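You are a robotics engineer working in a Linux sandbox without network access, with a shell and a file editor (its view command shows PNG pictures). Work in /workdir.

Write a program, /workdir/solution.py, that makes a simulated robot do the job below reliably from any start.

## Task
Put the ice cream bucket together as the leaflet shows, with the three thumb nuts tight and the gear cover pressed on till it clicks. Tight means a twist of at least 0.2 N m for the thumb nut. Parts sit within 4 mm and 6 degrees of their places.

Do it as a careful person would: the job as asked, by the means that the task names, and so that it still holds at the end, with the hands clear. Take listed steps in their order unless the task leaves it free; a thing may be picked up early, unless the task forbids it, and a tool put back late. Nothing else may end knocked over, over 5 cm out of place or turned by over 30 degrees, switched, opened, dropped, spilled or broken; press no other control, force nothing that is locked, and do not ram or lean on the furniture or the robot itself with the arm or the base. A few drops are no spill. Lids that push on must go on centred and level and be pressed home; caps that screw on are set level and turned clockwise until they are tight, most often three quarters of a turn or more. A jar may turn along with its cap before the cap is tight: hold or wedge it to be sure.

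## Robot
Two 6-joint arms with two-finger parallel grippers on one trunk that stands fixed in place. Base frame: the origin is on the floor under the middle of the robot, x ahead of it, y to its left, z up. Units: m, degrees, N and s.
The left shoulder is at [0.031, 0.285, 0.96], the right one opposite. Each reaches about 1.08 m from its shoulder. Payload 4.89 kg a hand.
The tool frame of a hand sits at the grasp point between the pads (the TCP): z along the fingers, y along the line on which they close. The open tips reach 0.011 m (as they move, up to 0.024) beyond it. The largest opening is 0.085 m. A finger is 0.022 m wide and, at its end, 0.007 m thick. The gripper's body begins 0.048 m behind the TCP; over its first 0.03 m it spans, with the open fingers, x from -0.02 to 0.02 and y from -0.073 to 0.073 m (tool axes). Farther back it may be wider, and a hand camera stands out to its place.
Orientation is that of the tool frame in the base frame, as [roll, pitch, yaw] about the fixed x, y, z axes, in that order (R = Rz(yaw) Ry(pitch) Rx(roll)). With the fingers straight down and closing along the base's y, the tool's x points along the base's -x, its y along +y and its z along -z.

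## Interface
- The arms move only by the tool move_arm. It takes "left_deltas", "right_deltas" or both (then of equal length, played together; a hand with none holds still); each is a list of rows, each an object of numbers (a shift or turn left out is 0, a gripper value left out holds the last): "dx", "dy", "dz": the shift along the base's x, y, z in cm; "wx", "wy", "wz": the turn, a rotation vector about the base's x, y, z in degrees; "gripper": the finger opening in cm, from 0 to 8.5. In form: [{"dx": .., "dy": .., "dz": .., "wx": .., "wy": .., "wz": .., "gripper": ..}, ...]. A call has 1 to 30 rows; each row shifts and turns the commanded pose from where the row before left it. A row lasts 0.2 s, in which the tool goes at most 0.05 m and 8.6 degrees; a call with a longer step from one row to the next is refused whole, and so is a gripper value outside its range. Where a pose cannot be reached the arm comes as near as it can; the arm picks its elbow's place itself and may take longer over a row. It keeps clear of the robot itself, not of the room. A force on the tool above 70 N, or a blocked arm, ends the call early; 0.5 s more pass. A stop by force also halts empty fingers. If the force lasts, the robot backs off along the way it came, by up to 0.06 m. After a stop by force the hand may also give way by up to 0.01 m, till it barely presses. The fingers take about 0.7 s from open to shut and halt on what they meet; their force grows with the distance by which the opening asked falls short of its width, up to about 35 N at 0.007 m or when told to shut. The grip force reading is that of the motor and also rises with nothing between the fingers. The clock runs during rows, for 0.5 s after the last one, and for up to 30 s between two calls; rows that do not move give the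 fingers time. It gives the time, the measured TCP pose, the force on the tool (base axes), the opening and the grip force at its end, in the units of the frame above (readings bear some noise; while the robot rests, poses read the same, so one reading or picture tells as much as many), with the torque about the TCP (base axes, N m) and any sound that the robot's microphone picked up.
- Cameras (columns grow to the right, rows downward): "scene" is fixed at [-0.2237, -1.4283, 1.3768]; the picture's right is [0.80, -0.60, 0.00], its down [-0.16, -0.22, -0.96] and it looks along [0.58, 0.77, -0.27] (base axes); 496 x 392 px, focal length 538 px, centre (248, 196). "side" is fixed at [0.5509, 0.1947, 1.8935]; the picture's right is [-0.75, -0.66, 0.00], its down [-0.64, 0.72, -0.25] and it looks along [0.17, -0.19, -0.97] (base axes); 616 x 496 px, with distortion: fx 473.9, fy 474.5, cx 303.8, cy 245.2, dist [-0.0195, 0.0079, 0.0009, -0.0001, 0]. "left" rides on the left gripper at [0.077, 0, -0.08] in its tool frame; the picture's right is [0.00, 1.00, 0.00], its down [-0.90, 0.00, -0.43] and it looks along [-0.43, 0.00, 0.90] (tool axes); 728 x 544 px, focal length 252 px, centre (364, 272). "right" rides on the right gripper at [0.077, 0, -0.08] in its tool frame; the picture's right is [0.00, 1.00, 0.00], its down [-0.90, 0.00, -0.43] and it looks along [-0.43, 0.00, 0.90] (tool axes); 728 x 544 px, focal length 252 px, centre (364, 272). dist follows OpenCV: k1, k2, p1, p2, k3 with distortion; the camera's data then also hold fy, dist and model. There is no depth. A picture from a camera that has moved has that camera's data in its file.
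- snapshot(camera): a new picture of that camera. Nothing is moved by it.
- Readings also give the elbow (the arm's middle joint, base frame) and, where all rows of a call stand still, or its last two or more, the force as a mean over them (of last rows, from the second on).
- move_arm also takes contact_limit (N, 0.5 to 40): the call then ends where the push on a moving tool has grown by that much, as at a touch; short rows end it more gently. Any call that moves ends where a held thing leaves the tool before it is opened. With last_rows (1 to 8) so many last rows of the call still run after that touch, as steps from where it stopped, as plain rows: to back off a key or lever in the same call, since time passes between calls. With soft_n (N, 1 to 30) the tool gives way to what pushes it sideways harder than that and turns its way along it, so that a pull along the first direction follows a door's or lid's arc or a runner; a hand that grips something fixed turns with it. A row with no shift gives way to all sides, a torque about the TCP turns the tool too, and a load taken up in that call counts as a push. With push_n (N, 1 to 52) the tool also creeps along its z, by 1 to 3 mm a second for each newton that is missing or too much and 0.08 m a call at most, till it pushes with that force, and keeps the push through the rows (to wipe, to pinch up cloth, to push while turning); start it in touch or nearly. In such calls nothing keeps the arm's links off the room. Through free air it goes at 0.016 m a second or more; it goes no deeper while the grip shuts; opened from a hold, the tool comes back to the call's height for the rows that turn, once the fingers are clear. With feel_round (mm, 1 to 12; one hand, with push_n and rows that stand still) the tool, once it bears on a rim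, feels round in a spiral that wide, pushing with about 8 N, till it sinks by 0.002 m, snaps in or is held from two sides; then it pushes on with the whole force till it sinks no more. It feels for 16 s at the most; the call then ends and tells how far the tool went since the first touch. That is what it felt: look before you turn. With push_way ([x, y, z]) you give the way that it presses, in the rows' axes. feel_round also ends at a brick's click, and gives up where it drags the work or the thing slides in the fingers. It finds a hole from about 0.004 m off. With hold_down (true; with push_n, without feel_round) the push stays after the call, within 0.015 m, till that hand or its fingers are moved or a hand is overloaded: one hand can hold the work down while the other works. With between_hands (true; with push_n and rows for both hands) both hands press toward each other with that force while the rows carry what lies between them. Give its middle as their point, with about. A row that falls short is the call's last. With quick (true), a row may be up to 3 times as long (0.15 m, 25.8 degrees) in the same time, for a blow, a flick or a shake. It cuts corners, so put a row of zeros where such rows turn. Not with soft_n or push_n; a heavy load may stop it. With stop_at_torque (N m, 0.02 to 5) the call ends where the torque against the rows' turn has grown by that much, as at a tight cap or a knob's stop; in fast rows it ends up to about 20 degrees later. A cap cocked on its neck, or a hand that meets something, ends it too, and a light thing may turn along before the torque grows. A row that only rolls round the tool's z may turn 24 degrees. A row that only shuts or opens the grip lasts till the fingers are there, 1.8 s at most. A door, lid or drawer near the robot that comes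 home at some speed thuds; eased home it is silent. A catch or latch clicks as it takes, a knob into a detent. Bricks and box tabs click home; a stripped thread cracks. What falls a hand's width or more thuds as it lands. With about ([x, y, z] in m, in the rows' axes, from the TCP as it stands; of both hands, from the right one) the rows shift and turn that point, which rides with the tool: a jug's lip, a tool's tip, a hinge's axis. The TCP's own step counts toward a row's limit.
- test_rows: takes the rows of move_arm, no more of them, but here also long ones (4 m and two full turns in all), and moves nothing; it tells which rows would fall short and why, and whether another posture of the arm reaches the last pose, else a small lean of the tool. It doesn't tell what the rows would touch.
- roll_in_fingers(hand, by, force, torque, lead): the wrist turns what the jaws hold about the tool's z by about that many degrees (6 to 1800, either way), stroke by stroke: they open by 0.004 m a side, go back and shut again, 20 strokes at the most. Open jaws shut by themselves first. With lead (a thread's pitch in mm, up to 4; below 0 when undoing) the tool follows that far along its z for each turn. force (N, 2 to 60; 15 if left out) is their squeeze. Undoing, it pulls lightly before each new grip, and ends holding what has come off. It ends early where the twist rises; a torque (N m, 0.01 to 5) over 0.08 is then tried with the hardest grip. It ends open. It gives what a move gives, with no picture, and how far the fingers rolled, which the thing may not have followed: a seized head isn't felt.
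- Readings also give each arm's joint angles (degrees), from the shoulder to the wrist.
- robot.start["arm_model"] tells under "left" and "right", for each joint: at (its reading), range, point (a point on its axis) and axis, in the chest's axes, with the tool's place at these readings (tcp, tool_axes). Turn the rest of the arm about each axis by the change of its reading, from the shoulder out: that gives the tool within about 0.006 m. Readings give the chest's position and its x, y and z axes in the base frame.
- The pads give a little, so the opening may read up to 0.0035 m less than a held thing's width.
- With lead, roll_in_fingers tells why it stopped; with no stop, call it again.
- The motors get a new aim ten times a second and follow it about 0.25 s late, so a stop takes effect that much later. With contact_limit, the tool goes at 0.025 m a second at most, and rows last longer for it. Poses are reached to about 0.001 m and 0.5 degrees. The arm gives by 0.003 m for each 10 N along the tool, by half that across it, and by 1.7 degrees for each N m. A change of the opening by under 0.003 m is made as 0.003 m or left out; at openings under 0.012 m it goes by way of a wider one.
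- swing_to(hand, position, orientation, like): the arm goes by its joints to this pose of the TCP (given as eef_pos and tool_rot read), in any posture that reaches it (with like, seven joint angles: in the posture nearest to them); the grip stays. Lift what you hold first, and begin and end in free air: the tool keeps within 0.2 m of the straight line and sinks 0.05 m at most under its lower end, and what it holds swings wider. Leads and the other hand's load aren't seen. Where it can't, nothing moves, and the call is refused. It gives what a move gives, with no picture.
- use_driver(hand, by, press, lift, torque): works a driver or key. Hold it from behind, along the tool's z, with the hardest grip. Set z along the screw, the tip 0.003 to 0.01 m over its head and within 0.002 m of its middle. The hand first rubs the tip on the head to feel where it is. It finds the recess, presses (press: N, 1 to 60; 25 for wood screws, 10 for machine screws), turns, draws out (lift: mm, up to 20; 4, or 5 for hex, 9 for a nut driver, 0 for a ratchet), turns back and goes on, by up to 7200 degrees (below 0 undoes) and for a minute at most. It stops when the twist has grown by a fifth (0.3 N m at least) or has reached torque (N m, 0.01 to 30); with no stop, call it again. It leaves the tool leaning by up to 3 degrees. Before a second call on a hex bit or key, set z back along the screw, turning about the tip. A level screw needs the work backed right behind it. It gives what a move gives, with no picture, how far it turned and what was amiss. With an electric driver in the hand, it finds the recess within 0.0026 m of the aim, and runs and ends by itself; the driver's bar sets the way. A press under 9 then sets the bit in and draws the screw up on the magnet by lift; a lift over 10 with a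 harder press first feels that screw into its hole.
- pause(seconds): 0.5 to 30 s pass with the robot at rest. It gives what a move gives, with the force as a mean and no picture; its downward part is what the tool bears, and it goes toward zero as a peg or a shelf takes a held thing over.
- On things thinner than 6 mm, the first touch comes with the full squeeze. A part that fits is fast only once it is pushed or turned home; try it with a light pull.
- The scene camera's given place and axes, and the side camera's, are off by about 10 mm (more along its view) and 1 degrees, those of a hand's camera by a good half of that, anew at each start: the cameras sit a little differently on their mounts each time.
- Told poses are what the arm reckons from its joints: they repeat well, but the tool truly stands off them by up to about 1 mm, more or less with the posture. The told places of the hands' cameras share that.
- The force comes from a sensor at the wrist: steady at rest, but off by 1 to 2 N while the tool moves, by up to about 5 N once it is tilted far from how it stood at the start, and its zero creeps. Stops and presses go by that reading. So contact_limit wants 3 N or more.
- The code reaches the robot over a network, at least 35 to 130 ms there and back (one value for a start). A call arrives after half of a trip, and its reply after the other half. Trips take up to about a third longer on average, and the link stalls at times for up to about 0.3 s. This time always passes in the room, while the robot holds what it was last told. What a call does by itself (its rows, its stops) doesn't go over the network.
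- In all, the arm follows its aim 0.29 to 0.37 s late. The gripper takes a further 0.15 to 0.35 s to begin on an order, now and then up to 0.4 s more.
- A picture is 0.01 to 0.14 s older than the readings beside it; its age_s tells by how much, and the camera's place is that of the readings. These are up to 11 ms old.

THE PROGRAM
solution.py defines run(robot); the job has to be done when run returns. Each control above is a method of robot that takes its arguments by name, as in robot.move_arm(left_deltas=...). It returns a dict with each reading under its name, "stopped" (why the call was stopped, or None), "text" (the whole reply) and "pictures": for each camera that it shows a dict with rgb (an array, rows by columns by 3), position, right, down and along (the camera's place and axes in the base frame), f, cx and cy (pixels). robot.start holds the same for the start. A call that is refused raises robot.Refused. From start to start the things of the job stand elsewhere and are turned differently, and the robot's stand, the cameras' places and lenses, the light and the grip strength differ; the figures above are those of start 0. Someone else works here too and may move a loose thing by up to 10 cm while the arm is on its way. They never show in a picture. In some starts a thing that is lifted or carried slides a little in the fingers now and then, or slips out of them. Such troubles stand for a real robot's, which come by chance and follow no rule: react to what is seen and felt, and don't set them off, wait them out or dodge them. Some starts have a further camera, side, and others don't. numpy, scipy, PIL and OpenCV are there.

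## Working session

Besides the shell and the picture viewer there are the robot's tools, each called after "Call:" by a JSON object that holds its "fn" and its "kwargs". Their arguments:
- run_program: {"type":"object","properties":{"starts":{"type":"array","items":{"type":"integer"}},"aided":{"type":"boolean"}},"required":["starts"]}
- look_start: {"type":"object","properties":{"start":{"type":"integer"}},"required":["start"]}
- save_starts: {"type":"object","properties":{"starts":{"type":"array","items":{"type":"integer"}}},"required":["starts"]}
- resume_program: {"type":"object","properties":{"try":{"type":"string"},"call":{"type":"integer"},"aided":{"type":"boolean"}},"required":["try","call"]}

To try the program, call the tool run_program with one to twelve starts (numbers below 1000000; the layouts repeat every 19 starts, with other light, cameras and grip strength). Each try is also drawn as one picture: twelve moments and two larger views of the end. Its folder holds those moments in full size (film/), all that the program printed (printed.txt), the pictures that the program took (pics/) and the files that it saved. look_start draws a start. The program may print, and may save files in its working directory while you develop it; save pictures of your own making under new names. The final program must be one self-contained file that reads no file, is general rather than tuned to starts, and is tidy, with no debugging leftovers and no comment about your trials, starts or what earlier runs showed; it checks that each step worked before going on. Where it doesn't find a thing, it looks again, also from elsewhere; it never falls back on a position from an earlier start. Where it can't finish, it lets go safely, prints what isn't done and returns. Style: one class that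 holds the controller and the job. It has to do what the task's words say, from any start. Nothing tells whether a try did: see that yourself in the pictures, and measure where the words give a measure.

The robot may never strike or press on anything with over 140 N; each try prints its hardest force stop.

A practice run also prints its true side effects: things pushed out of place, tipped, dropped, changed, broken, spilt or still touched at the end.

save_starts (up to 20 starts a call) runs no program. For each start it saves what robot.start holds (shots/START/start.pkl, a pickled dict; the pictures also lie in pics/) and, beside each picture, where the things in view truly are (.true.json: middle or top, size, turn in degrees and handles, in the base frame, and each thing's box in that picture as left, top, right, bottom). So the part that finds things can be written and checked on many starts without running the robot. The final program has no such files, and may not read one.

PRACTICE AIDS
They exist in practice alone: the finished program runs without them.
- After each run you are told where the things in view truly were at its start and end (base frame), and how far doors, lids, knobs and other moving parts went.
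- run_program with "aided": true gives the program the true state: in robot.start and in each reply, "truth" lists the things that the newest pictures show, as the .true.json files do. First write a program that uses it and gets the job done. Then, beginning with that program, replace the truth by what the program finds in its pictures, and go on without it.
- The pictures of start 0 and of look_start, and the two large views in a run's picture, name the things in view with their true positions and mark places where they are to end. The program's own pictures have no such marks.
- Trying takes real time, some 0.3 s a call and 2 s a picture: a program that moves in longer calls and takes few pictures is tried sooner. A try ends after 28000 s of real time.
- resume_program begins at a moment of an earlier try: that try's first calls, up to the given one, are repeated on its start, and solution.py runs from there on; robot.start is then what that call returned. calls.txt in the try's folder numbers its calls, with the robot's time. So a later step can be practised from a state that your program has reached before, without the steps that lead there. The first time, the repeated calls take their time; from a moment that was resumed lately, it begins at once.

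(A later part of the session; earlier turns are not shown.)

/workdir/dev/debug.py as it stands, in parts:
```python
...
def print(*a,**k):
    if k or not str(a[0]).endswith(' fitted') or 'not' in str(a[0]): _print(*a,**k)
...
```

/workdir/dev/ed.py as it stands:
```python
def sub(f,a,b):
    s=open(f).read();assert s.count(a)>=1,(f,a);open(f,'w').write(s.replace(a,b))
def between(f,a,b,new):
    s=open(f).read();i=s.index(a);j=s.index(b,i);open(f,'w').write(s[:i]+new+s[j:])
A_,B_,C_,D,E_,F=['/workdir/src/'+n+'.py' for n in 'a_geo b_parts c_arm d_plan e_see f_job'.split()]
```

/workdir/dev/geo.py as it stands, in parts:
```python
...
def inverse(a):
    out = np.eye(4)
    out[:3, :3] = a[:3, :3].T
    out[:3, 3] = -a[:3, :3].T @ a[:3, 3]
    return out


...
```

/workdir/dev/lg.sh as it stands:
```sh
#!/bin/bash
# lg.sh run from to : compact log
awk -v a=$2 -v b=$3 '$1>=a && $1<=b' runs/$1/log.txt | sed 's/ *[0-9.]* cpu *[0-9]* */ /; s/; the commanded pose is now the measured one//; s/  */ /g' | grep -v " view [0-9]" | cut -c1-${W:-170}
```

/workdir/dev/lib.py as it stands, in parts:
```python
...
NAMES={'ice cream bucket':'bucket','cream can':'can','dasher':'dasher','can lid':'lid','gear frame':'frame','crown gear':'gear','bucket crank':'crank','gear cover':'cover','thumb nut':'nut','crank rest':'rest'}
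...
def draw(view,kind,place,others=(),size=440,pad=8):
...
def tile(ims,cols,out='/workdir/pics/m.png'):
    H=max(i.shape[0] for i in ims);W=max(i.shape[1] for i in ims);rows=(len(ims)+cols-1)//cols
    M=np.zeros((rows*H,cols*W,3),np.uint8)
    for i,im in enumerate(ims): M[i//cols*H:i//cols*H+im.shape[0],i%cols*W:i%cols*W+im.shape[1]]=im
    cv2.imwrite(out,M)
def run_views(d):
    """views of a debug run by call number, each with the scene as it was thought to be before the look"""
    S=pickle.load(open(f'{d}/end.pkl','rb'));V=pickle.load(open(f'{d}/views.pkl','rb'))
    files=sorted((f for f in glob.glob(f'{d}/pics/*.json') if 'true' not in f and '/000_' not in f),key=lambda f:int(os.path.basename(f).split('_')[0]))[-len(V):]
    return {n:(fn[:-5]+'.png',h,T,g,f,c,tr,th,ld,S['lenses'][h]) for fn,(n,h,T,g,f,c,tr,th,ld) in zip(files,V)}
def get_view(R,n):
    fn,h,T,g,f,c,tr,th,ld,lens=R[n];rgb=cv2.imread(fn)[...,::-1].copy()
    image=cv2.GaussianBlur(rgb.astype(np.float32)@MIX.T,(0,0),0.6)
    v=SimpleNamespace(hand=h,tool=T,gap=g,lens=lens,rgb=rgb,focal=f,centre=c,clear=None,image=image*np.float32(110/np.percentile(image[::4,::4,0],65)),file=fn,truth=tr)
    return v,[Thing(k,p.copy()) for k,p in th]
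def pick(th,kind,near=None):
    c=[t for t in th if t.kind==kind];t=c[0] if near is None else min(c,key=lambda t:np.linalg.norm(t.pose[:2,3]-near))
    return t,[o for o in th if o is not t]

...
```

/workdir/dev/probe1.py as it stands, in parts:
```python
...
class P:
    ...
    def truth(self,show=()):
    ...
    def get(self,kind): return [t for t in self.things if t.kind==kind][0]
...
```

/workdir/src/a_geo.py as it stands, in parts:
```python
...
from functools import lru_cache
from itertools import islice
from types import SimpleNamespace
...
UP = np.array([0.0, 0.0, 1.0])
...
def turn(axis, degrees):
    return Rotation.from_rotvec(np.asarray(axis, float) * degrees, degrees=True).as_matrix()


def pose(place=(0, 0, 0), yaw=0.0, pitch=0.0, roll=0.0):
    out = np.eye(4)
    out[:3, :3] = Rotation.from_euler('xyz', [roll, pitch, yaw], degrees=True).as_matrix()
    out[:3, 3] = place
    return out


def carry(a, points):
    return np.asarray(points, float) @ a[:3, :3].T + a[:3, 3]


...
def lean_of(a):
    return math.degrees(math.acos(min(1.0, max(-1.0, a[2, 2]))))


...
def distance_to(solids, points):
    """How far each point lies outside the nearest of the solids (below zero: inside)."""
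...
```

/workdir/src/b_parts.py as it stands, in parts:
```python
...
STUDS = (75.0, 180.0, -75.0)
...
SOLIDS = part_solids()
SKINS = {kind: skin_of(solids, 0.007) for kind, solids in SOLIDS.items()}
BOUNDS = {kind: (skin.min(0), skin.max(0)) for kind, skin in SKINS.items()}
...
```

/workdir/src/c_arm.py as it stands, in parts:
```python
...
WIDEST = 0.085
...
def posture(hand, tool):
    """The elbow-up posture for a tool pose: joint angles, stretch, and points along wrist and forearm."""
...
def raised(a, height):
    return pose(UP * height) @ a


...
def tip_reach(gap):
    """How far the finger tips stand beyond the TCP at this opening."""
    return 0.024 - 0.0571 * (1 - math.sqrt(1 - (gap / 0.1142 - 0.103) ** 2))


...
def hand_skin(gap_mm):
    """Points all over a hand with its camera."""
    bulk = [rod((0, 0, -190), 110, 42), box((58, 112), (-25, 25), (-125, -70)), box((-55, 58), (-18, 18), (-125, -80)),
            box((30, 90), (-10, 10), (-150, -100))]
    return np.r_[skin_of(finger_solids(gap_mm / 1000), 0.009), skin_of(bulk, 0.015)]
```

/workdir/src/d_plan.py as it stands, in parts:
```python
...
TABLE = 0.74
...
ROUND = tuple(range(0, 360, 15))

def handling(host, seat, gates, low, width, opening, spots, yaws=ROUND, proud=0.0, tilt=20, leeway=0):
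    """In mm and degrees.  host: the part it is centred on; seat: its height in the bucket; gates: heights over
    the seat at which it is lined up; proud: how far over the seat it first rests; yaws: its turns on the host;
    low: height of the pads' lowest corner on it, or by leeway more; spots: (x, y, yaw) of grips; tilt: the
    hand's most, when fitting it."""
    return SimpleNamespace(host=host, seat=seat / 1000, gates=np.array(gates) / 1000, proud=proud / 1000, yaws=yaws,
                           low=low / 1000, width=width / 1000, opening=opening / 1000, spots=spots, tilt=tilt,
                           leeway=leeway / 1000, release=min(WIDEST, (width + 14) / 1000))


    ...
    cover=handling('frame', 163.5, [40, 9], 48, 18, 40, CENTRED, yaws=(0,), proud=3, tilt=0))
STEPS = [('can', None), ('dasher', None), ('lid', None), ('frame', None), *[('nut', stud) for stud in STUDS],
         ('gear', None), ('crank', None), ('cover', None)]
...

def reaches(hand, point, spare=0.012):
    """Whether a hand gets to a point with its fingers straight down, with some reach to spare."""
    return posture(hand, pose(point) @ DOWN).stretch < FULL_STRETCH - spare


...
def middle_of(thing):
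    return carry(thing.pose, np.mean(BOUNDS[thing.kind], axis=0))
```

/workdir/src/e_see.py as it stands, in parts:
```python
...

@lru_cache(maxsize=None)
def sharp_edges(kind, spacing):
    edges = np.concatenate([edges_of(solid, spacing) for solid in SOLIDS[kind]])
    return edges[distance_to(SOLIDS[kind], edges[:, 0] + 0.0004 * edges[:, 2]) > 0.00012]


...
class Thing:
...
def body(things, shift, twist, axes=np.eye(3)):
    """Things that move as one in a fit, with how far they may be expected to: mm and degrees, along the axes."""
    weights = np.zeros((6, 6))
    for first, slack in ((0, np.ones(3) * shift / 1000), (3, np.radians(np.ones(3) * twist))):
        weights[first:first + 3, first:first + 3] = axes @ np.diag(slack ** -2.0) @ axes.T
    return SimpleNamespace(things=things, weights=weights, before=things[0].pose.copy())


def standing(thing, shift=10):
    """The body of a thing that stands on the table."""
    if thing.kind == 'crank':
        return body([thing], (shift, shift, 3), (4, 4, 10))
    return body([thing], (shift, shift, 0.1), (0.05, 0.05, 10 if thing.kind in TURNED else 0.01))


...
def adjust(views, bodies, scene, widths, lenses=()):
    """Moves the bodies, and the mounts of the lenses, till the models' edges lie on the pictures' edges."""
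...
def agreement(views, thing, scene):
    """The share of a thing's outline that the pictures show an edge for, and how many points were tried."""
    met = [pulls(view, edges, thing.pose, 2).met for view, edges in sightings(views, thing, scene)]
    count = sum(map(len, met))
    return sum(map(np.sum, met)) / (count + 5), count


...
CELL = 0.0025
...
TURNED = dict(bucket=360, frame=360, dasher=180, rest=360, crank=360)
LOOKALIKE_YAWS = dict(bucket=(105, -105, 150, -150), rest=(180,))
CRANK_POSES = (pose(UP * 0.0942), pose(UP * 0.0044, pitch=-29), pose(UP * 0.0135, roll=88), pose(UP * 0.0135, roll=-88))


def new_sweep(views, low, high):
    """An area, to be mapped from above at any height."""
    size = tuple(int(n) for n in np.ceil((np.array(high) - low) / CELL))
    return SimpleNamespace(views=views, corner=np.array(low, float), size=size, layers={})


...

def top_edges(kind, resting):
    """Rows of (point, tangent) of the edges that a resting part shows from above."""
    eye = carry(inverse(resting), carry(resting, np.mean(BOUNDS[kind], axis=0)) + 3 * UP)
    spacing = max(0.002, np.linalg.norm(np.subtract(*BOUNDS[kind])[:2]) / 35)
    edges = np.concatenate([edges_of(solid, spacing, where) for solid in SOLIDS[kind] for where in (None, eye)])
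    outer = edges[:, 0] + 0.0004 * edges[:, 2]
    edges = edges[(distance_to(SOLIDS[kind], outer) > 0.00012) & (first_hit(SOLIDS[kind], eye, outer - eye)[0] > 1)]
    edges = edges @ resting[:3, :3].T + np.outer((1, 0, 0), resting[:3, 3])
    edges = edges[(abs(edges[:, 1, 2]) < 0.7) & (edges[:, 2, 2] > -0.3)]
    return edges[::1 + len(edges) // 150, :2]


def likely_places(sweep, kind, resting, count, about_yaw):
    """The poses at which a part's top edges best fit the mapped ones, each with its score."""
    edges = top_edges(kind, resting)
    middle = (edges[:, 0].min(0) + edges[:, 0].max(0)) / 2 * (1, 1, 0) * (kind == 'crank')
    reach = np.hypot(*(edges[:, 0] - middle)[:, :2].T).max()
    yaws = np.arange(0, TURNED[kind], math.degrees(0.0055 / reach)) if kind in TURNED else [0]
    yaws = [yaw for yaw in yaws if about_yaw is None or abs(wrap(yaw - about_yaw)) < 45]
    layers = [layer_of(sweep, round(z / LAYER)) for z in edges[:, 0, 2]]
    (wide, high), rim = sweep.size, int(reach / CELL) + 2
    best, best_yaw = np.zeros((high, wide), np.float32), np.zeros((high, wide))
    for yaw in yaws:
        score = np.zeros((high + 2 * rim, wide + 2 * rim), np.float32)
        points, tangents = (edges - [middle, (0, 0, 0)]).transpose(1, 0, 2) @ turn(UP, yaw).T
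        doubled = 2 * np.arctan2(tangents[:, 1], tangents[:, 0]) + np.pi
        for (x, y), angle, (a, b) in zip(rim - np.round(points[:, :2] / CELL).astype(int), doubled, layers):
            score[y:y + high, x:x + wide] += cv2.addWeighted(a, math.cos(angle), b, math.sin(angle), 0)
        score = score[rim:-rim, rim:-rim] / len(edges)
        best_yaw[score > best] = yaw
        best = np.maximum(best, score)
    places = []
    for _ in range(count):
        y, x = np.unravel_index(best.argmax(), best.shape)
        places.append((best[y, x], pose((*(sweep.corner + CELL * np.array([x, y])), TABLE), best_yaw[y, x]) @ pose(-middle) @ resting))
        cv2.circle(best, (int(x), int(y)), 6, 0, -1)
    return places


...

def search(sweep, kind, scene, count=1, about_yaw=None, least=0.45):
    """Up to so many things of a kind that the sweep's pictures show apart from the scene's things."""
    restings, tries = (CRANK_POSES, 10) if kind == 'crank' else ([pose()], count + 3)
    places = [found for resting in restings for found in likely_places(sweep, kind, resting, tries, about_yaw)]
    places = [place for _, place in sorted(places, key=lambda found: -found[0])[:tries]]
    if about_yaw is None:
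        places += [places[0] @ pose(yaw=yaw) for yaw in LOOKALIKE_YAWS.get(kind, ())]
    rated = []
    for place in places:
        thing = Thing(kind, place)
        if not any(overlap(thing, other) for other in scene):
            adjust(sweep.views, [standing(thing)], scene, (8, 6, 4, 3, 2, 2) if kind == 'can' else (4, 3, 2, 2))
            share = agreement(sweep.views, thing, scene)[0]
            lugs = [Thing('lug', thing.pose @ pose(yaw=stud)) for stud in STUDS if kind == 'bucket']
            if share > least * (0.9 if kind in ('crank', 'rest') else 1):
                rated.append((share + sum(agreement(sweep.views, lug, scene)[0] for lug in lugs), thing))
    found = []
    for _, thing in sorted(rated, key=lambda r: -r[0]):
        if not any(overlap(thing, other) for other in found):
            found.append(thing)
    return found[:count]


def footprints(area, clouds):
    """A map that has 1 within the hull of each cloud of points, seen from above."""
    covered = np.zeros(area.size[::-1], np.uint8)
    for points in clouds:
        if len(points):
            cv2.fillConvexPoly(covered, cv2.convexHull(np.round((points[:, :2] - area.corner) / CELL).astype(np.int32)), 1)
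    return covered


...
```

```bash
cd /workdir && dev/lg.sh 016_start39 76 104; dev/lg.sh 016_start39 202 214
```

```text
 76 move_arm r 1 [ 869.5 -195.4 861.3] gap 22.1 F [-0.2 -0.3 1.3] 
 77 move_arm r 8 [ 869.4 -195.1 906.2] gap 22.1 F [-0.5 -0.5 1. ] 
 78 CHECK 0.76/301 True moved [-0.4 0. -0. ] can err [0.6 0. 0.5] lean 0.0/0
 78 > fit can None
 78 > take can right tilt 0 cost 36
 79 move_arm r 10 [ 874.4 -197.5 963.9] gap 26.0 F [-0.2 -0.4 0.5] 
 80 CHECK 0.73/308 True moved [-0.2 -0.1 0. ] can err [ 0.4 -0.1 0.5] lean 0.0/0
 81 move_arm r 7 [ 874.8 -196.3 903.7] gap 26.0 F [-0.1 0.1 1. ] 
 82 CHECK 0.81/285 True moved [-0. 0.1 0.1] can err [ 0.4 -0. 0.5] lean 0.1/0
 83 move_arm r 14 {'contact_limit': 6} [ 874.7 -196. 853.3] gap 26.0 F [-0.5 -0.5 0.2] 
 84 CHECK 0.81/257 True moved [-0. 0. 0.1] can err [0.3 0. 0.7] lean 0.1/0
 85 move_arm r 1 [ 874.7 -196. 853.3] gap 4.0 F [-0.8 -0.3 0.6] 
 85 > lift 0.05
 86 move_arm r 9 [ 874.4 -196.5 903.9] gap 3.6 F [-0.5 -0.2 -2.1] 
 87 LOAD 0.03/205 moved [0. 0. 0.] [0. 0. 0.] can err [ 0.5 6. 26. ] lean 0.2/6
 87 !! Mishap the can does not show in the fingers as it should
 87 > free_hand
 87 > put_away
 88 move_arm r 30 {'contact_limit': 12} [ 875.3 -196.5 1053.3] gap 4.0 F [-0.4 -0.2 -1.7] 
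 89 move_arm r 4 {'contact_limit': 12} [ 875.3 -196.5 1053.3] gap 4.0 F [-0.4 -0.1 -1.8] 
 89 > set_down
 90 move_arm r 10 [ 875.2 -196.5 893.5] gap 4.0 F [-0.2 -0.2 -1.7] 
 91 LOAD 0.04/206 moved [0. 0. 0.] [0. 0. 0.] can err [ 0.6 6.5 26.7] lean 0.3/6
 91 !! Mishap the can does not show in the fingers as it should
 92 move_arm r 30 {'contact_limit': 4} [ 875.4 -196.5 875.1] gap 3.6 F [-1.5 -0.2 2.2] stopped in row 7 (right hand): the force on the tool changed by as much as was aske
 92 > let_go
 93 move_arm r 1 [ 875.4 -196.5 875.1] gap 22.1 F [-0.7 0.1 0.5] 
 94 move_arm r 8 [ 875.1 -196.5 920. ] gap 22.1 F [-0.6 0.4 0.1] 
 94 > find_again can
 95 move_arm r 7 [ 841.9 -149.5 950.5] gap 85.2 F [-0.6 -0.4 0.4] 
 97 move_arm r 15 [ 865.2 -181.3 950.8] gap 85.2 F [-0.3 0.3 -0.1] 
 98 > search_near can
 98 > fit can None
 98 > take can right tilt 0 cost 36
 99 move_arm r 14 [ 875.4 -197.8 964. ] gap 26.0 F [-0.8 0. 0.1] 
 100 CHECK 0.70/308 True moved [-0.2 0.3 0. ] can err [0.6 0.5 0.4] lean 0.0/0
 101 move_arm r 7 [ 876.1 -197.2 904. ] gap 26.0 F [-0.2 0.2 0.4] 
 102 CHECK 0.70/285 True moved [-0. 0.1 0. ] can err [0.6 0.6 0.5] lean 0.0/0
 103 move_arm r 15 {'contact_limit': 6} [ 875. -197. 853.2] gap 26.0 F [-0.5 0.3 0.5] 
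 104 CHECK 0.70/256 True moved [ 0. -0.1 0.1] can err [0.6 0.6 0.6] lean 0.1/0
 202 move_arm l 15 {'contact_limit': 6} [855. 210.3 755.9] gap 85.2 F [-0.1 0.4 0.6] 
 203 CHECK 0.80/1119 True moved [-0. 0.1 -0.1] frame err [ 0.1 0.3 -0.1] dyaw 0.2 lean 0.0/0
 204 move_arm l 1 [855.2 210.4 756.5] gap 74.4 F [ 0.4 -0.1 0.4] 
 204 > lift 0.05
 205 move_arm l 9 [855.1 210.1 806.1] gap 62.8 F [ 0.3 0.3 -0.3] stopped in row 7 (left hand): the held thing left the tool
 206 LOAD 0.06/957 moved [0. 0. 0.] [0. 0. 0.] frame err [-1.1 -0.2 49.8] dyaw 2.4 lean 0.9/0
 206 !! Mishap the frame does not show in the fingers as it should
 206 > free_hand
 206 > put_away
 207 move_arm l 30 {'contact_limit': 12} [855.1 209.7 953.2] gap 0.0 F [0.1 0. 0.1] 
 207 !! Mishap the frame slipped out of the fingers
 207 > let_go
 208 move_arm l 1 [855.1 209.7 953.2] gap 22.1 F [0. 0.2 0. ] 
 209 move_arm l 8 [854.8 209.6 997.9] gap 22.1 F [ 0.3 0.2 -0.2] 
 209 > find_again frame
 210 move_arm l 6 [828.8 197.1 959.8] gap 85.2 F [0.7 0.2 0.5] 
 212 move_arm l 15 [827.6 234.7 959.9] gap 85.2 F [ 0.4 0.2 -0.1] 
 213 > search_near frame
 213 > fit frame None
 213 > take frame left tilt 0 cost 33
 214 move_arm l 14 [855.3 211.7 959.8] gap 85.2 F [0.1 0.2 0.2] 
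```

```bash
cd /workdir && python - <<'E'
exec(open('dev/lib.py').read())
ims=[]
for s,ns in ((40,(88,90)),(47,(398,400)),(49,(255,257))):
    R=run_views(f'runs/016_start{s}');ks=[k for k in R if k>=ns[0]-1][:2];print(s,ks)
    for k in ks:
        v,th=get_view(R,k);ims.append(cv2.resize(v.rgb[...,::-1],None,fx=0.8,fy=0.8,interpolation=cv2.INTER_AREA))
        tr=v.truth['things'] if isinstance(v.truth,dict) else v.truth
        print([t for t in tr if t['name'] in {40:'cream can',47:'bucket crank',49:'thumb nut'}[s]][:1])
tile(ims,2)
E
```

```text
40 [88, 90]
[{'name': 'cream can', 'centre': [0.844, -0.393, 0.788], 'size': [0.097, 0.097, 0.115], 'yaw': 165.0, 'tilt': 90, 'foot_top_z': [0.736, 0.84]}]
[{'name': 'cream can', 'centre': [0.844, -0.393, 0.788], 'size': [0.097, 0.097, 0.115], 'yaw': 165.0, 'tilt': 90, 'foot_top_z': [0.736, 0.84]}]
47 [398, 400]
[{'name': 'bucket crank', 'centre': [0.704, -0.588, 0.752], 'size': [0.177, 0.028, 0.094], 'yaw': 35.0, 'tilt': 94, 'foot_top_z': [0.729, 0.775]}]
[{'name': 'bucket crank', 'centre': [0.704, -0.588, 0.752], 'size': [0.177, 0.028, 0.094], 'yaw': 35.0, 'tilt': 94, 'foot_top_z': [0.729, 0.775]}]
49 [255, 257]
[{'name': 'thumb nut', 'centre': [0.591, 0.266, 0.754], 'size': [0.027, 0.027, 0.017], 'yaw': 17.0, 'tilt': 90, 'foot_top_z': [0.74, 0.768]}]
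[{'name': 'thumb nut', 'centre': [0.591, 0.266, 0.754], 'size': [0.027, 0.027, 0.017], 'yaw': 17.0, 'tilt': 90, 'foot_top_z': [0.74, 0.768]}]
```

View /workdir/pics/m.png

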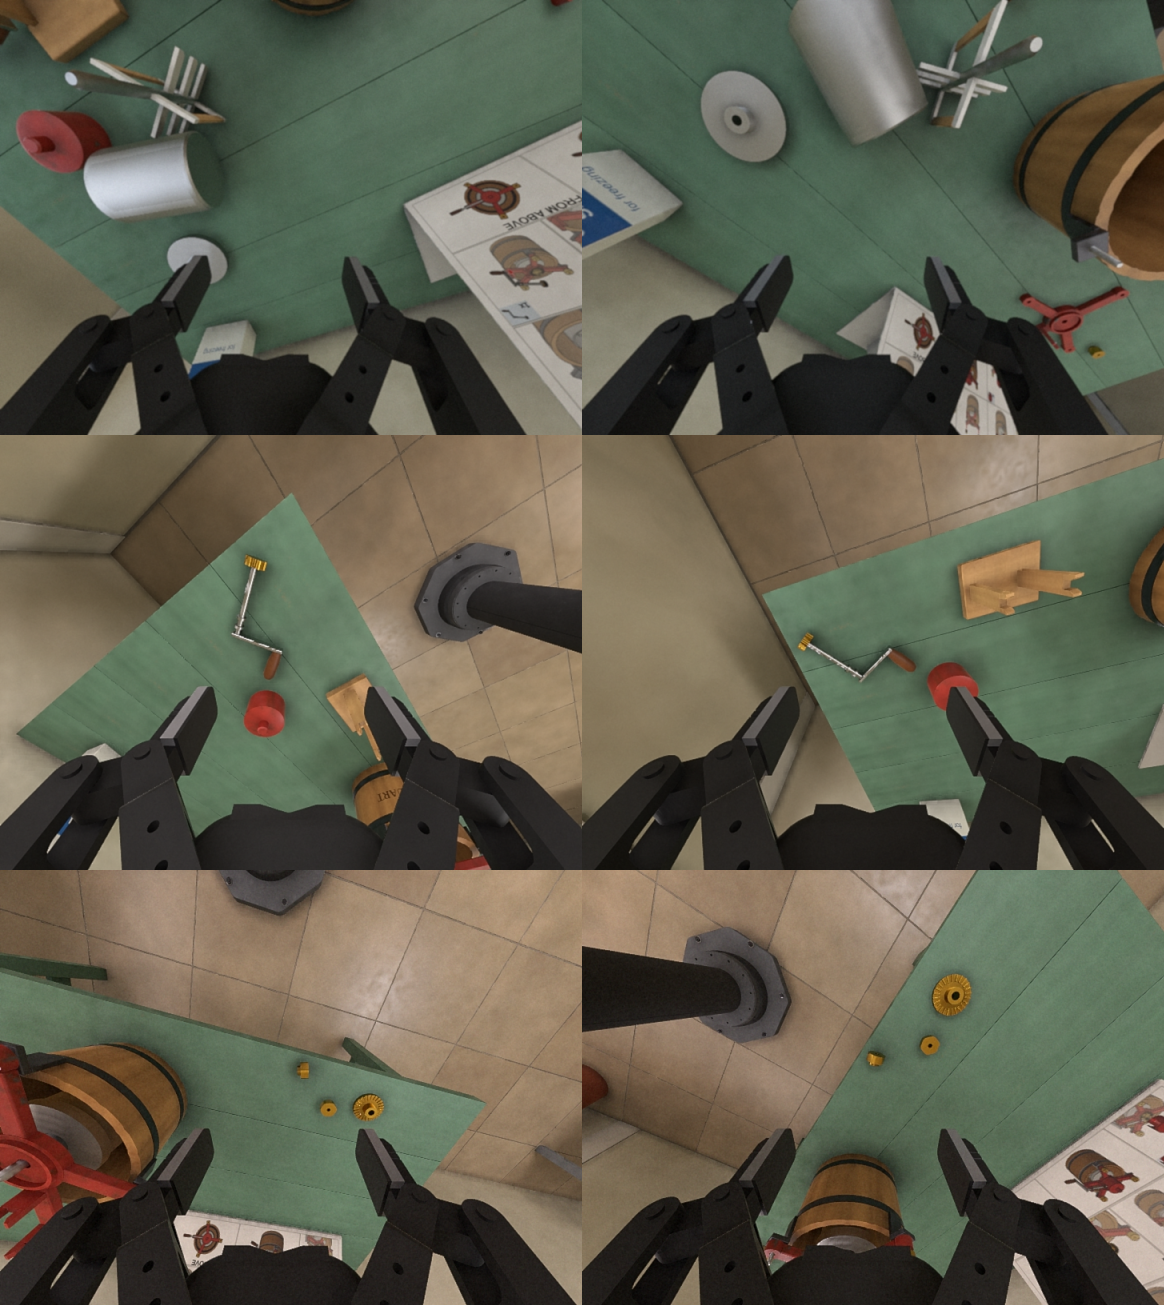

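```bash
cd /workdir && cp -r src /tmp/src_016 && python - <<'E'
exec(open('dev/ed.py').read())
# ---- tables of holds and seats
between(D,"def handling(","STEPS = [",'''def hold(width, opening, spots, height, leeway=0):
    """In mm and degrees.  spots: the (x, y, yaw) of grips; height: that of the pads on the part, or by leeway more."""
    return SimpleNamespace(width=width / 1000, opening=opening / 1000, release=min(WIDEST, (width + 14) / 1000),
                           spots=spots, height=height / 1000, leeway=leeway / 1000)


def seating(host, height, gates, yaws=ROUND, proud=0.0, tilt=20):
    """In mm and degrees.  host: the part it is centred on; height: over the bucket's foot; gates: heights over the
    seat at which it is lined up; yaws: its turns on the host; proud: how far over the seat it first rests; tilt:
    the hand's most."""
    return SimpleNamespace(host=host, height=height / 1000, gates=np.array(gates) / 1000, yaws=yaws,
                           proud=proud / 1000, tilt=tilt)


def on_wall(radius):
    return [(*(turn(UP, yaw) @ (0, side * radius, 0))[:2], yaw) for yaw in ROUND for side in (1, -1)]


CENTRED = [(0, 0, yaw) for yaw in ROUND]
# On a part that stands upright the height is that of the pads' lowest corner, on a tumbled one that of their middle.
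HOLDS = dict(
    bucket=hold(13, 36, on_wall(93), 112),
    can=hold(5, 26, on_wall(46.6), 90, leeway=8),
    dasher=hold(10, 36, CENTRED, 132),
    lid=hold(30, 52, CENTRED, 14.5),
    frame=hold(74, 85, [(0, 0, yaw) for yaw in (52.5, 232.5, -52.5, 127.5)], 1.5),
    nut=hold(26, 46, CENTRED, 5),
    gear=hold(21, 42, CENTRED, 11),
    crank=hold(8, 30, [(x, 0, yaw) for x in (78, 68, 88) for yaw in (0, 180)], -9),
    cover=hold(18, 40, CENTRED, 48))
TUMBLED_HOLDS = dict(
    can=hold(5, 26, on_wall(46.6), 102, leeway=6),
    dasher=hold(10, 36, CENTRED, 135),
    lid=hold(30, 52, CENTRED, 27),
    nut=hold(26, 44, CENTRED, 10.5),
    gear=hold(52, 70, CENTRED, 3.3),
    crank=hold(5, 24, [(133.2, 0, yaw) for yaw in (90, 270)], -35),
    cover=hold(71, 85, CENTRED, 28))
SEATS = dict(
    can=seating('bucket', 15.5, [130, 16]),
    dasher=seating('can', 19.5, [113], yaws=(0, 180)),
    lid=seating('can', 120.5, [66, 12]),
    frame=seating('bucket', 151.5, [35, 26], yaws=(0,)),
    nut=seating('bucket', 163.4, [14], proud=6, tilt=0),
    gear=seating('dasher', 163.5, [24]),
    crank=seating('frame', 187, [19], yaws=(0,), tilt=50),
    cover=seating('frame', 163.5, [40, 9], yaws=(0,), proud=3, tilt=0))
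''')
between(D,"@lru_cache(maxsize=None)\ndef grips_of","def reaches",'''def clears(kind, grip, opening):
    return distance_to(SOLIDS[kind], carry(grip, hand_skin(round(opening * 1000)))).min() > 0.002


def grip_at(how, spot, height, tilt):
    x, y, yaw = spot
    return pose((x / 1000, y / 1000, height), yaw, 180 + tilt) @ pose(UP * (0.008 - tip_reach(how.width)))


@lru_cache(maxsize=None)
def upright_grips(kind):
    how, grips = HOLDS[kind], []
    for tilt in range(-60, 61, 10):
        height = how.height + 0.008 * math.cos(math.radians(tilt)) + 0.011 * abs(math.sin(math.radians(tilt)))
        for spot in how.spots:
            tried = (grip_at(how, spot, height + extra, tilt) for extra in sorted({0, how.leeway}))
            grips += islice(((grip, abs(tilt)) for grip in tried if clears(kind, grip, how.opening)), 1)
    return grips


def tumbled_grips(thing):
    how, grips = TUMBLED_HOLDS[thing.kind], []
    pads = np.array([(x, y, tip_reach(how.width)) for x in (-0.011, 0.011) for y in (-how.opening / 2, how.opening / 2)])
    for tilt, spot in product(range(-170, 181, 10), how.spots):
        for extra in sorted({0, how.leeway}):
            tool = thing.pose @ grip_at(how, spot, how.height + extra, tilt)
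            rise = max(0, TABLE + 0.003 - carry(tool, pads)[:, 2].min())
            grip = inverse(thing.pose) @ raised(tool, rise)
            if tool[2, 2] < 0.01 and rise < 0.006 and clears(thing.kind, grip, how.opening):
                grips.append((grip, abs(tilt)))
                break
    return grips


def tumbled(thing):
    return lean_of(thing.pose) > 35


def ways_to_hold(thing):
    """How a thing is held, and the tool's poses in its frame that keep the open hand off it, with their tilts."""
    if tumbled(thing):
        return TUMBLED_HOLDS[thing.kind], tumbled_grips(thing)
    return HOLDS[thing.kind], upright_grips(thing.kind)


def backed(tool, distance):
    return tool @ pose(-distance * UP)


def effort(hand, tool, rise):
    """What it costs the arm to be at a pose and to rise from there (infinite where it can't), and its wrist's roll."""
    low, high = posture(hand, tool), posture(hand, raised(tool, rise))
    if not (low.reached and high.reached and posture(hand, backed(tool, 0.05)).reached):
        return math.inf, 0
    cost = 20 * high.stretch + 400 * max(0, high.stretch - 0.79) + 0.03 * abs(low.angles[5]) + 15 * (1 + tool[2, 2])
    return cost, low.angles[5]


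''')
sub(A_,"from itertools import islice","from itertools import islice, product")
# ---- resting poses
open(B_,'a').write('''

def resting(kind, turned):
    """The pose in which a part that is turned so lies on the plane z = 0, with its middle over the origin."""
    turned = pose(-turned[:3, 3]) @ turned
    x, y, _ = carry(turned, np.mean(BOUNDS[kind], axis=0))
    return pose((-x, -y, -carry(turned, SKINS[kind])[:, 2].min())) @ turned


UPRIGHT = {kind: resting(kind, pose(pitch=-29 * (kind == 'crank'))) for kind in SOLIDS}
CRANK_ON_REST = pose((-0.1025, 0, 0.0942))
LYING = {kind: [resting(kind, turned) for turned in turns] for kind, turns in dict(
    can=[pose(pitch=90)],
    dasher=[pose(pitch=90) @ pose(yaw=yaw) for yaw in (45, -45)],
    lid=[pose(pitch=90)],
    nut=[pose(pitch=lean) for lean in (90, 180)],
    gear=[pose(pitch=lean) for lean in (90, 137, 180)],
    crank=[pose(roll=roll) for roll in (87, -87)],
    cover=[pose(pitch=lean) for lean in (90, 145)]).items()}
''')
sub(E_,'''CRANK_POSES = (pose(UP * 0.0942), pose(UP * 0.0044, pitch=-29), pose(UP * 0.0135, roll=88), pose(UP * 0.0135, roll=-88))
''','')
sub(E_,'''    if thing.kind == 'crank':
        return body([thing], (shift, shift, 3), (4, 4, 10))''','''    if thing.kind == 'crank' or tumbled(thing):
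        return body([thing], (shift, shift, 3), (4, 4, 10))''')
between(E_,"def top_edges","    edges = np.concatenate",'''def top_edges(kind, lying):
    """Rows of (point, tangent) of the edges that a part shows from above."""
    eye = carry(inverse(lying), 3 * UP)
    spacing = max(0.002, np.linalg.norm(np.subtract(*BOUNDS[kind])[:2]) / 35)
''')
sub(E_,"edges = edges @ resting[:3, :3].T + np.outer((1, 0, 0), resting[:3, 3])","edges = edges @ lying[:3, :3].T + np.outer((1, 0, 0), lying[:3, 3])")
between(E_,"def likely_places","    yaws = [yaw for",'''def likely_places(sweep, kind, lying, count, about_yaw):
    """The poses at which a part's top edges best fit the mapped ones, each with its score."""
    edges = top_edges(kind, lying)
    reach = np.hypot(*edges[:, 0, :2].T).max()
    span = 360 if 5 < lean_of(lying) < 175 else TURNED.get(kind, 1)
    yaws = np.arange(0, span, min(15, math.degrees(0.0055 / reach)))
''')
sub(E_,"(edges - [middle, (0, 0, 0)]).transpose(1, 0, 2)","edges.transpose(1, 0, 2)")
sub(E_,"best_yaw[y, x]) @ pose(-middle) @ resting))","best_yaw[y, x]) @ lying))")
between(E_,"def search(sweep","def footprints",'''def search(sweep, kind, scene, count=1, least=0.45, about_yaw=None, any_way_up=False):
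    """Up to so many things of a kind that the sweep's pictures show apart from the scene's things."""
    rated = []
    for lying in [UPRIGHT[kind]] + [CRANK_ON_REST] * (kind == 'crank') + LYING.get(kind, []) * any_way_up:
        tried = [Thing(kind, place) for place in likely_places(sweep, kind, lying, count + 10, about_yaw)]
        if about_yaw is None:
            tried[1:1] = [Thing(kind, tried[0].pose @ pose(yaw=yaw)) for yaw in LOOKALIKE_YAWS.get(kind, ())]
        for thing in islice((thing for thing in tried if not any(overlap(thing, other) for other in scene)), count + 4):
            adjust(sweep.views, [standing(thing)], scene, (8, 6, 4, 3, 2, 2) if kind == 'can' or tumbled(thing) else (4, 3, 2, 2))
            share = agreement(sweep.views, thing, scene)[0]
            lugs = [Thing('lug', thing.pose @ pose(yaw=stud)) for stud in STUDS if kind == 'bucket']
            if share > least * (0.9 if kind in ('crank', 'rest') else 1):
                rated.append((share + sum(agreement(sweep.views, lug, scene)[0] for lug in lugs), thing))
    found = []
    for _, thing in sorted(rated, key=lambda r: -r[0]):
        if not any(overlap(thing, other) for other in found):
            found.append(thing)
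    return found[:count]


''')
sub(E_,'''    """The poses at which a part's top edges best fit the mapped ones, each with its score."""''','''    """The poses at which a part's top edges best fit the mapped ones, the best one first."""''')
sub(E_,"places.append((best[y, x], pose((*(sweep.corner + CELL * np.array([x, y])), TABLE), best_yaw[y, x]) @ lying))","places.append(pose((*(sweep.corner + CELL * np.array([x, y])), TABLE), best_yaw[y, x]) @ lying)")
E
cat > dev/t8.py <<'E'
exec(open('/workdir/dev/lib.py').read())
def truth_of(v,kind):
    tr=v.truth['things'] if isinstance(v.truth,dict) else v.truth
    return [(t['centre'],t['yaw'],t['tilt']) for t in tr if NAMES.get(t['name'])==kind]
def trial(d,first,kind,near,n=2,ims=None):
    R=run_views(d);ks=[k for k in R if k>=first][:n];V=[get_view(R,k)[0] for k in ks];th=get_view(R,ks[0])[1]
    t,o=pick(th,kind,np.array(near));t0=time.process_time()
    m=np.array(near);sw=new_sweep(V,m-0.22,m+0.22)
    F=search(sw,kind,o,3,0.2,None,True)
    print(d,ks,kind,'true',truth_of(V[0],kind),'cpu %.1f'%(time.process_time()-t0))
    for f in F: print('   ',1000*middle_of(f),'lean %.0f'%lean_of(f.pose),'axis',f.pose[:3,2],'%.2f/%d'%agreement(V,f,o))
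    if ims is not None and F: ims+=[draw(v,kind,F[0].pose,o,300) for v in V[:2]]
if __name__=='__main__':
    ims=[]
    trial('runs/016_start40',87,'can',(0.85,-0.27),ims=ims);trial('runs/016_start47',397,'crank',(0.67,-0.53),ims=ims);trial('runs/016_start49',254,'nut',(0.595,0.246),ims=ims)
    tile(ims,6)
    trial('runs/016_start38',81,'dasher',(0.81,-0.25));trial('runs/016_start38',137,'lid',(0.91,-0.35));trial('runs/016_start38',380,'cover',(0.79,-0.46));trial('runs/016_start39',414,'gear',(0.68,0.24));trial('runs/016_start47',43,'nut',(0.65,0.014));trial('runs/016_start49',212,'nut',(0.65,0.2));trial('runs/016_start39',95,'can',(0.87,-0.2));trial('runs/016_start41',314,'crank',(0.79,-0.33))
E
python dev/t8.py
```

```text
runs/016_start40 [88, 90] can true [([0.844, -0.393, 0.788], 165.0, 90)] cpu 0.7
    [ 844.19 -395.67  785.12] lean 89 axis [-0.27 -0.96  0.02] 0.55/393
    [ 871.79 -281.24  787.9 ] lean 86 axis [0.27 0.96 0.07] 0.27/731
runs/016_start47 [398, 400] crank true [([0.704, -0.588, 0.752], 35.0, 94)] cpu 2.3
    [ 704.91 -588.21  751.64] lean 92 axis [ 0.58 -0.82 -0.04] 0.61/487
    [ 743.31 -641.88  753.8 ] lean 94 axis [-0.58  0.81 -0.08] 0.25/491
    [ 562.52 -363.17  801.86] lean 1 axis [0.01 0.01 1.  ] 0.24/422
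runs/016_start49 [255, 257] nut true [([0.591, 0.266, 0.754], 17.0, 90), ([0.742, 0.107, 0.912], 142.0, 0), ([0.647, 0.329, 0.748], -111.0, 0)] cpu 0.4
    [589.12 265.55 752.24] lean 90 axis [-0.29  0.96 -0.01] 0.56/115
    [639.7  384.   753.15] lean 90 axis [-0.81  0.58 -0.  ] 0.33/85
    [579.58 281.12 755.15] lean 88 axis [-0.32  0.95  0.04] 0.29/115
runs/016_start38 [83, 85] dasher true [([0.815, -0.256, 0.822], -167.0, 0)] cpu 0.9
    [ 815.38 -256.    822.3 ] lean 0 axis [0. 0. 1.] 0.83/1172
    [ 829.65 -252.86  822.24] lean 0 axis [0. 0. 1.] 0.30/1186
runs/016_start38 [139, 141] lid true [([0.977, -0.406, 0.754], -57.0, 0)] cpu 0.4
    [ 976.87 -406.46  754.12] lean 0 axis [-0.  0.  1.] 0.88/296
runs/016_start38 [382, 384] cover true [([0.791, -0.462, 0.773], -45.0, 0)] cpu 0.7
    [ 791.83 -462.18  771.71] lean 0 axis [-0.  0.  1.] 0.88/213
runs/016_start39 [416, 418] gear true [([0.672, 0.322, 0.751], -43.0, 0)] cpu 0.7
    [671.36 322.85 750.56] lean 0 axis [ 0. -0.  1.] 0.75/209
    [556.82 166.2  764.93] lean 91 axis [-1.   -0.   -0.02] 0.47/116
    [577.95 153.89 766.15] lean 89 axis [1.   0.   0.02] 0.42/116
runs/016_start47 [45, 47] nut true [([0.645, 0.073, 0.748], -171.0, 0), ([0.652, 0.013, 0.748], -62.0, 0), ([0.639, 0.13, 0.748], 84.0, 0)] cpu 0.3
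    [652.61  15.14 748.1 ] lean 0 axis [0. 0. 1.] 0.86/104
    [555.54 204.82 748.1 ] lean 0 axis [-0. -0.  1.] 0.23/95
    [666.81 -52.09 749.11] lean 179 axis [-0.    0.02 -1.  ] 0.21/58
runs/016_start49 [214, 216] nut true [([0.597, 0.247, 0.748], -74.0, 0), ([0.643, 0.204, 0.748], 158.0, 0), ([0.647, 0.329, 0.748], -111.0, 0)] cpu 0.4
    [641.22 203.83 748.11] lean 0 axis [ 0. -0.  1.] 0.82/109
    [644.45 387.84 752.54] lean 90 axis [-1.    0.08 -0.  ] 0.33/95
    [573.15 249.32 752.74] lean 89 axis [-1.   -0.06  0.02] 0.32/105
runs/016_start39 [96, 98] can true [([0.875, -0.151, 0.797], 153.0, 0)] cpu 0.6
    [ 875.78 -150.71  797.05] lean 0 axis [-0. -0.  1.] 0.76/624
    [ 793.33 -339.6   787.18] lean 88 axis [-0.82 -0.58  0.03] 0.33/228
runs/016_start41 [316, 318] crank true [([0.792, -0.378, 0.766], -88.0, 29)] cpu 2.0
    [ 792.18 -377.69  765.72] lean 29 axis [-0.02  0.48  0.88] 0.44/487
    [ 712.36 -431.31  760.02] lean 92 axis [-0.   -1.   -0.04] 0.22/439
    [ 692.5  -387.59  753.17] lean 87 axis [-1.   -0.    0.06] 0.18/489
```

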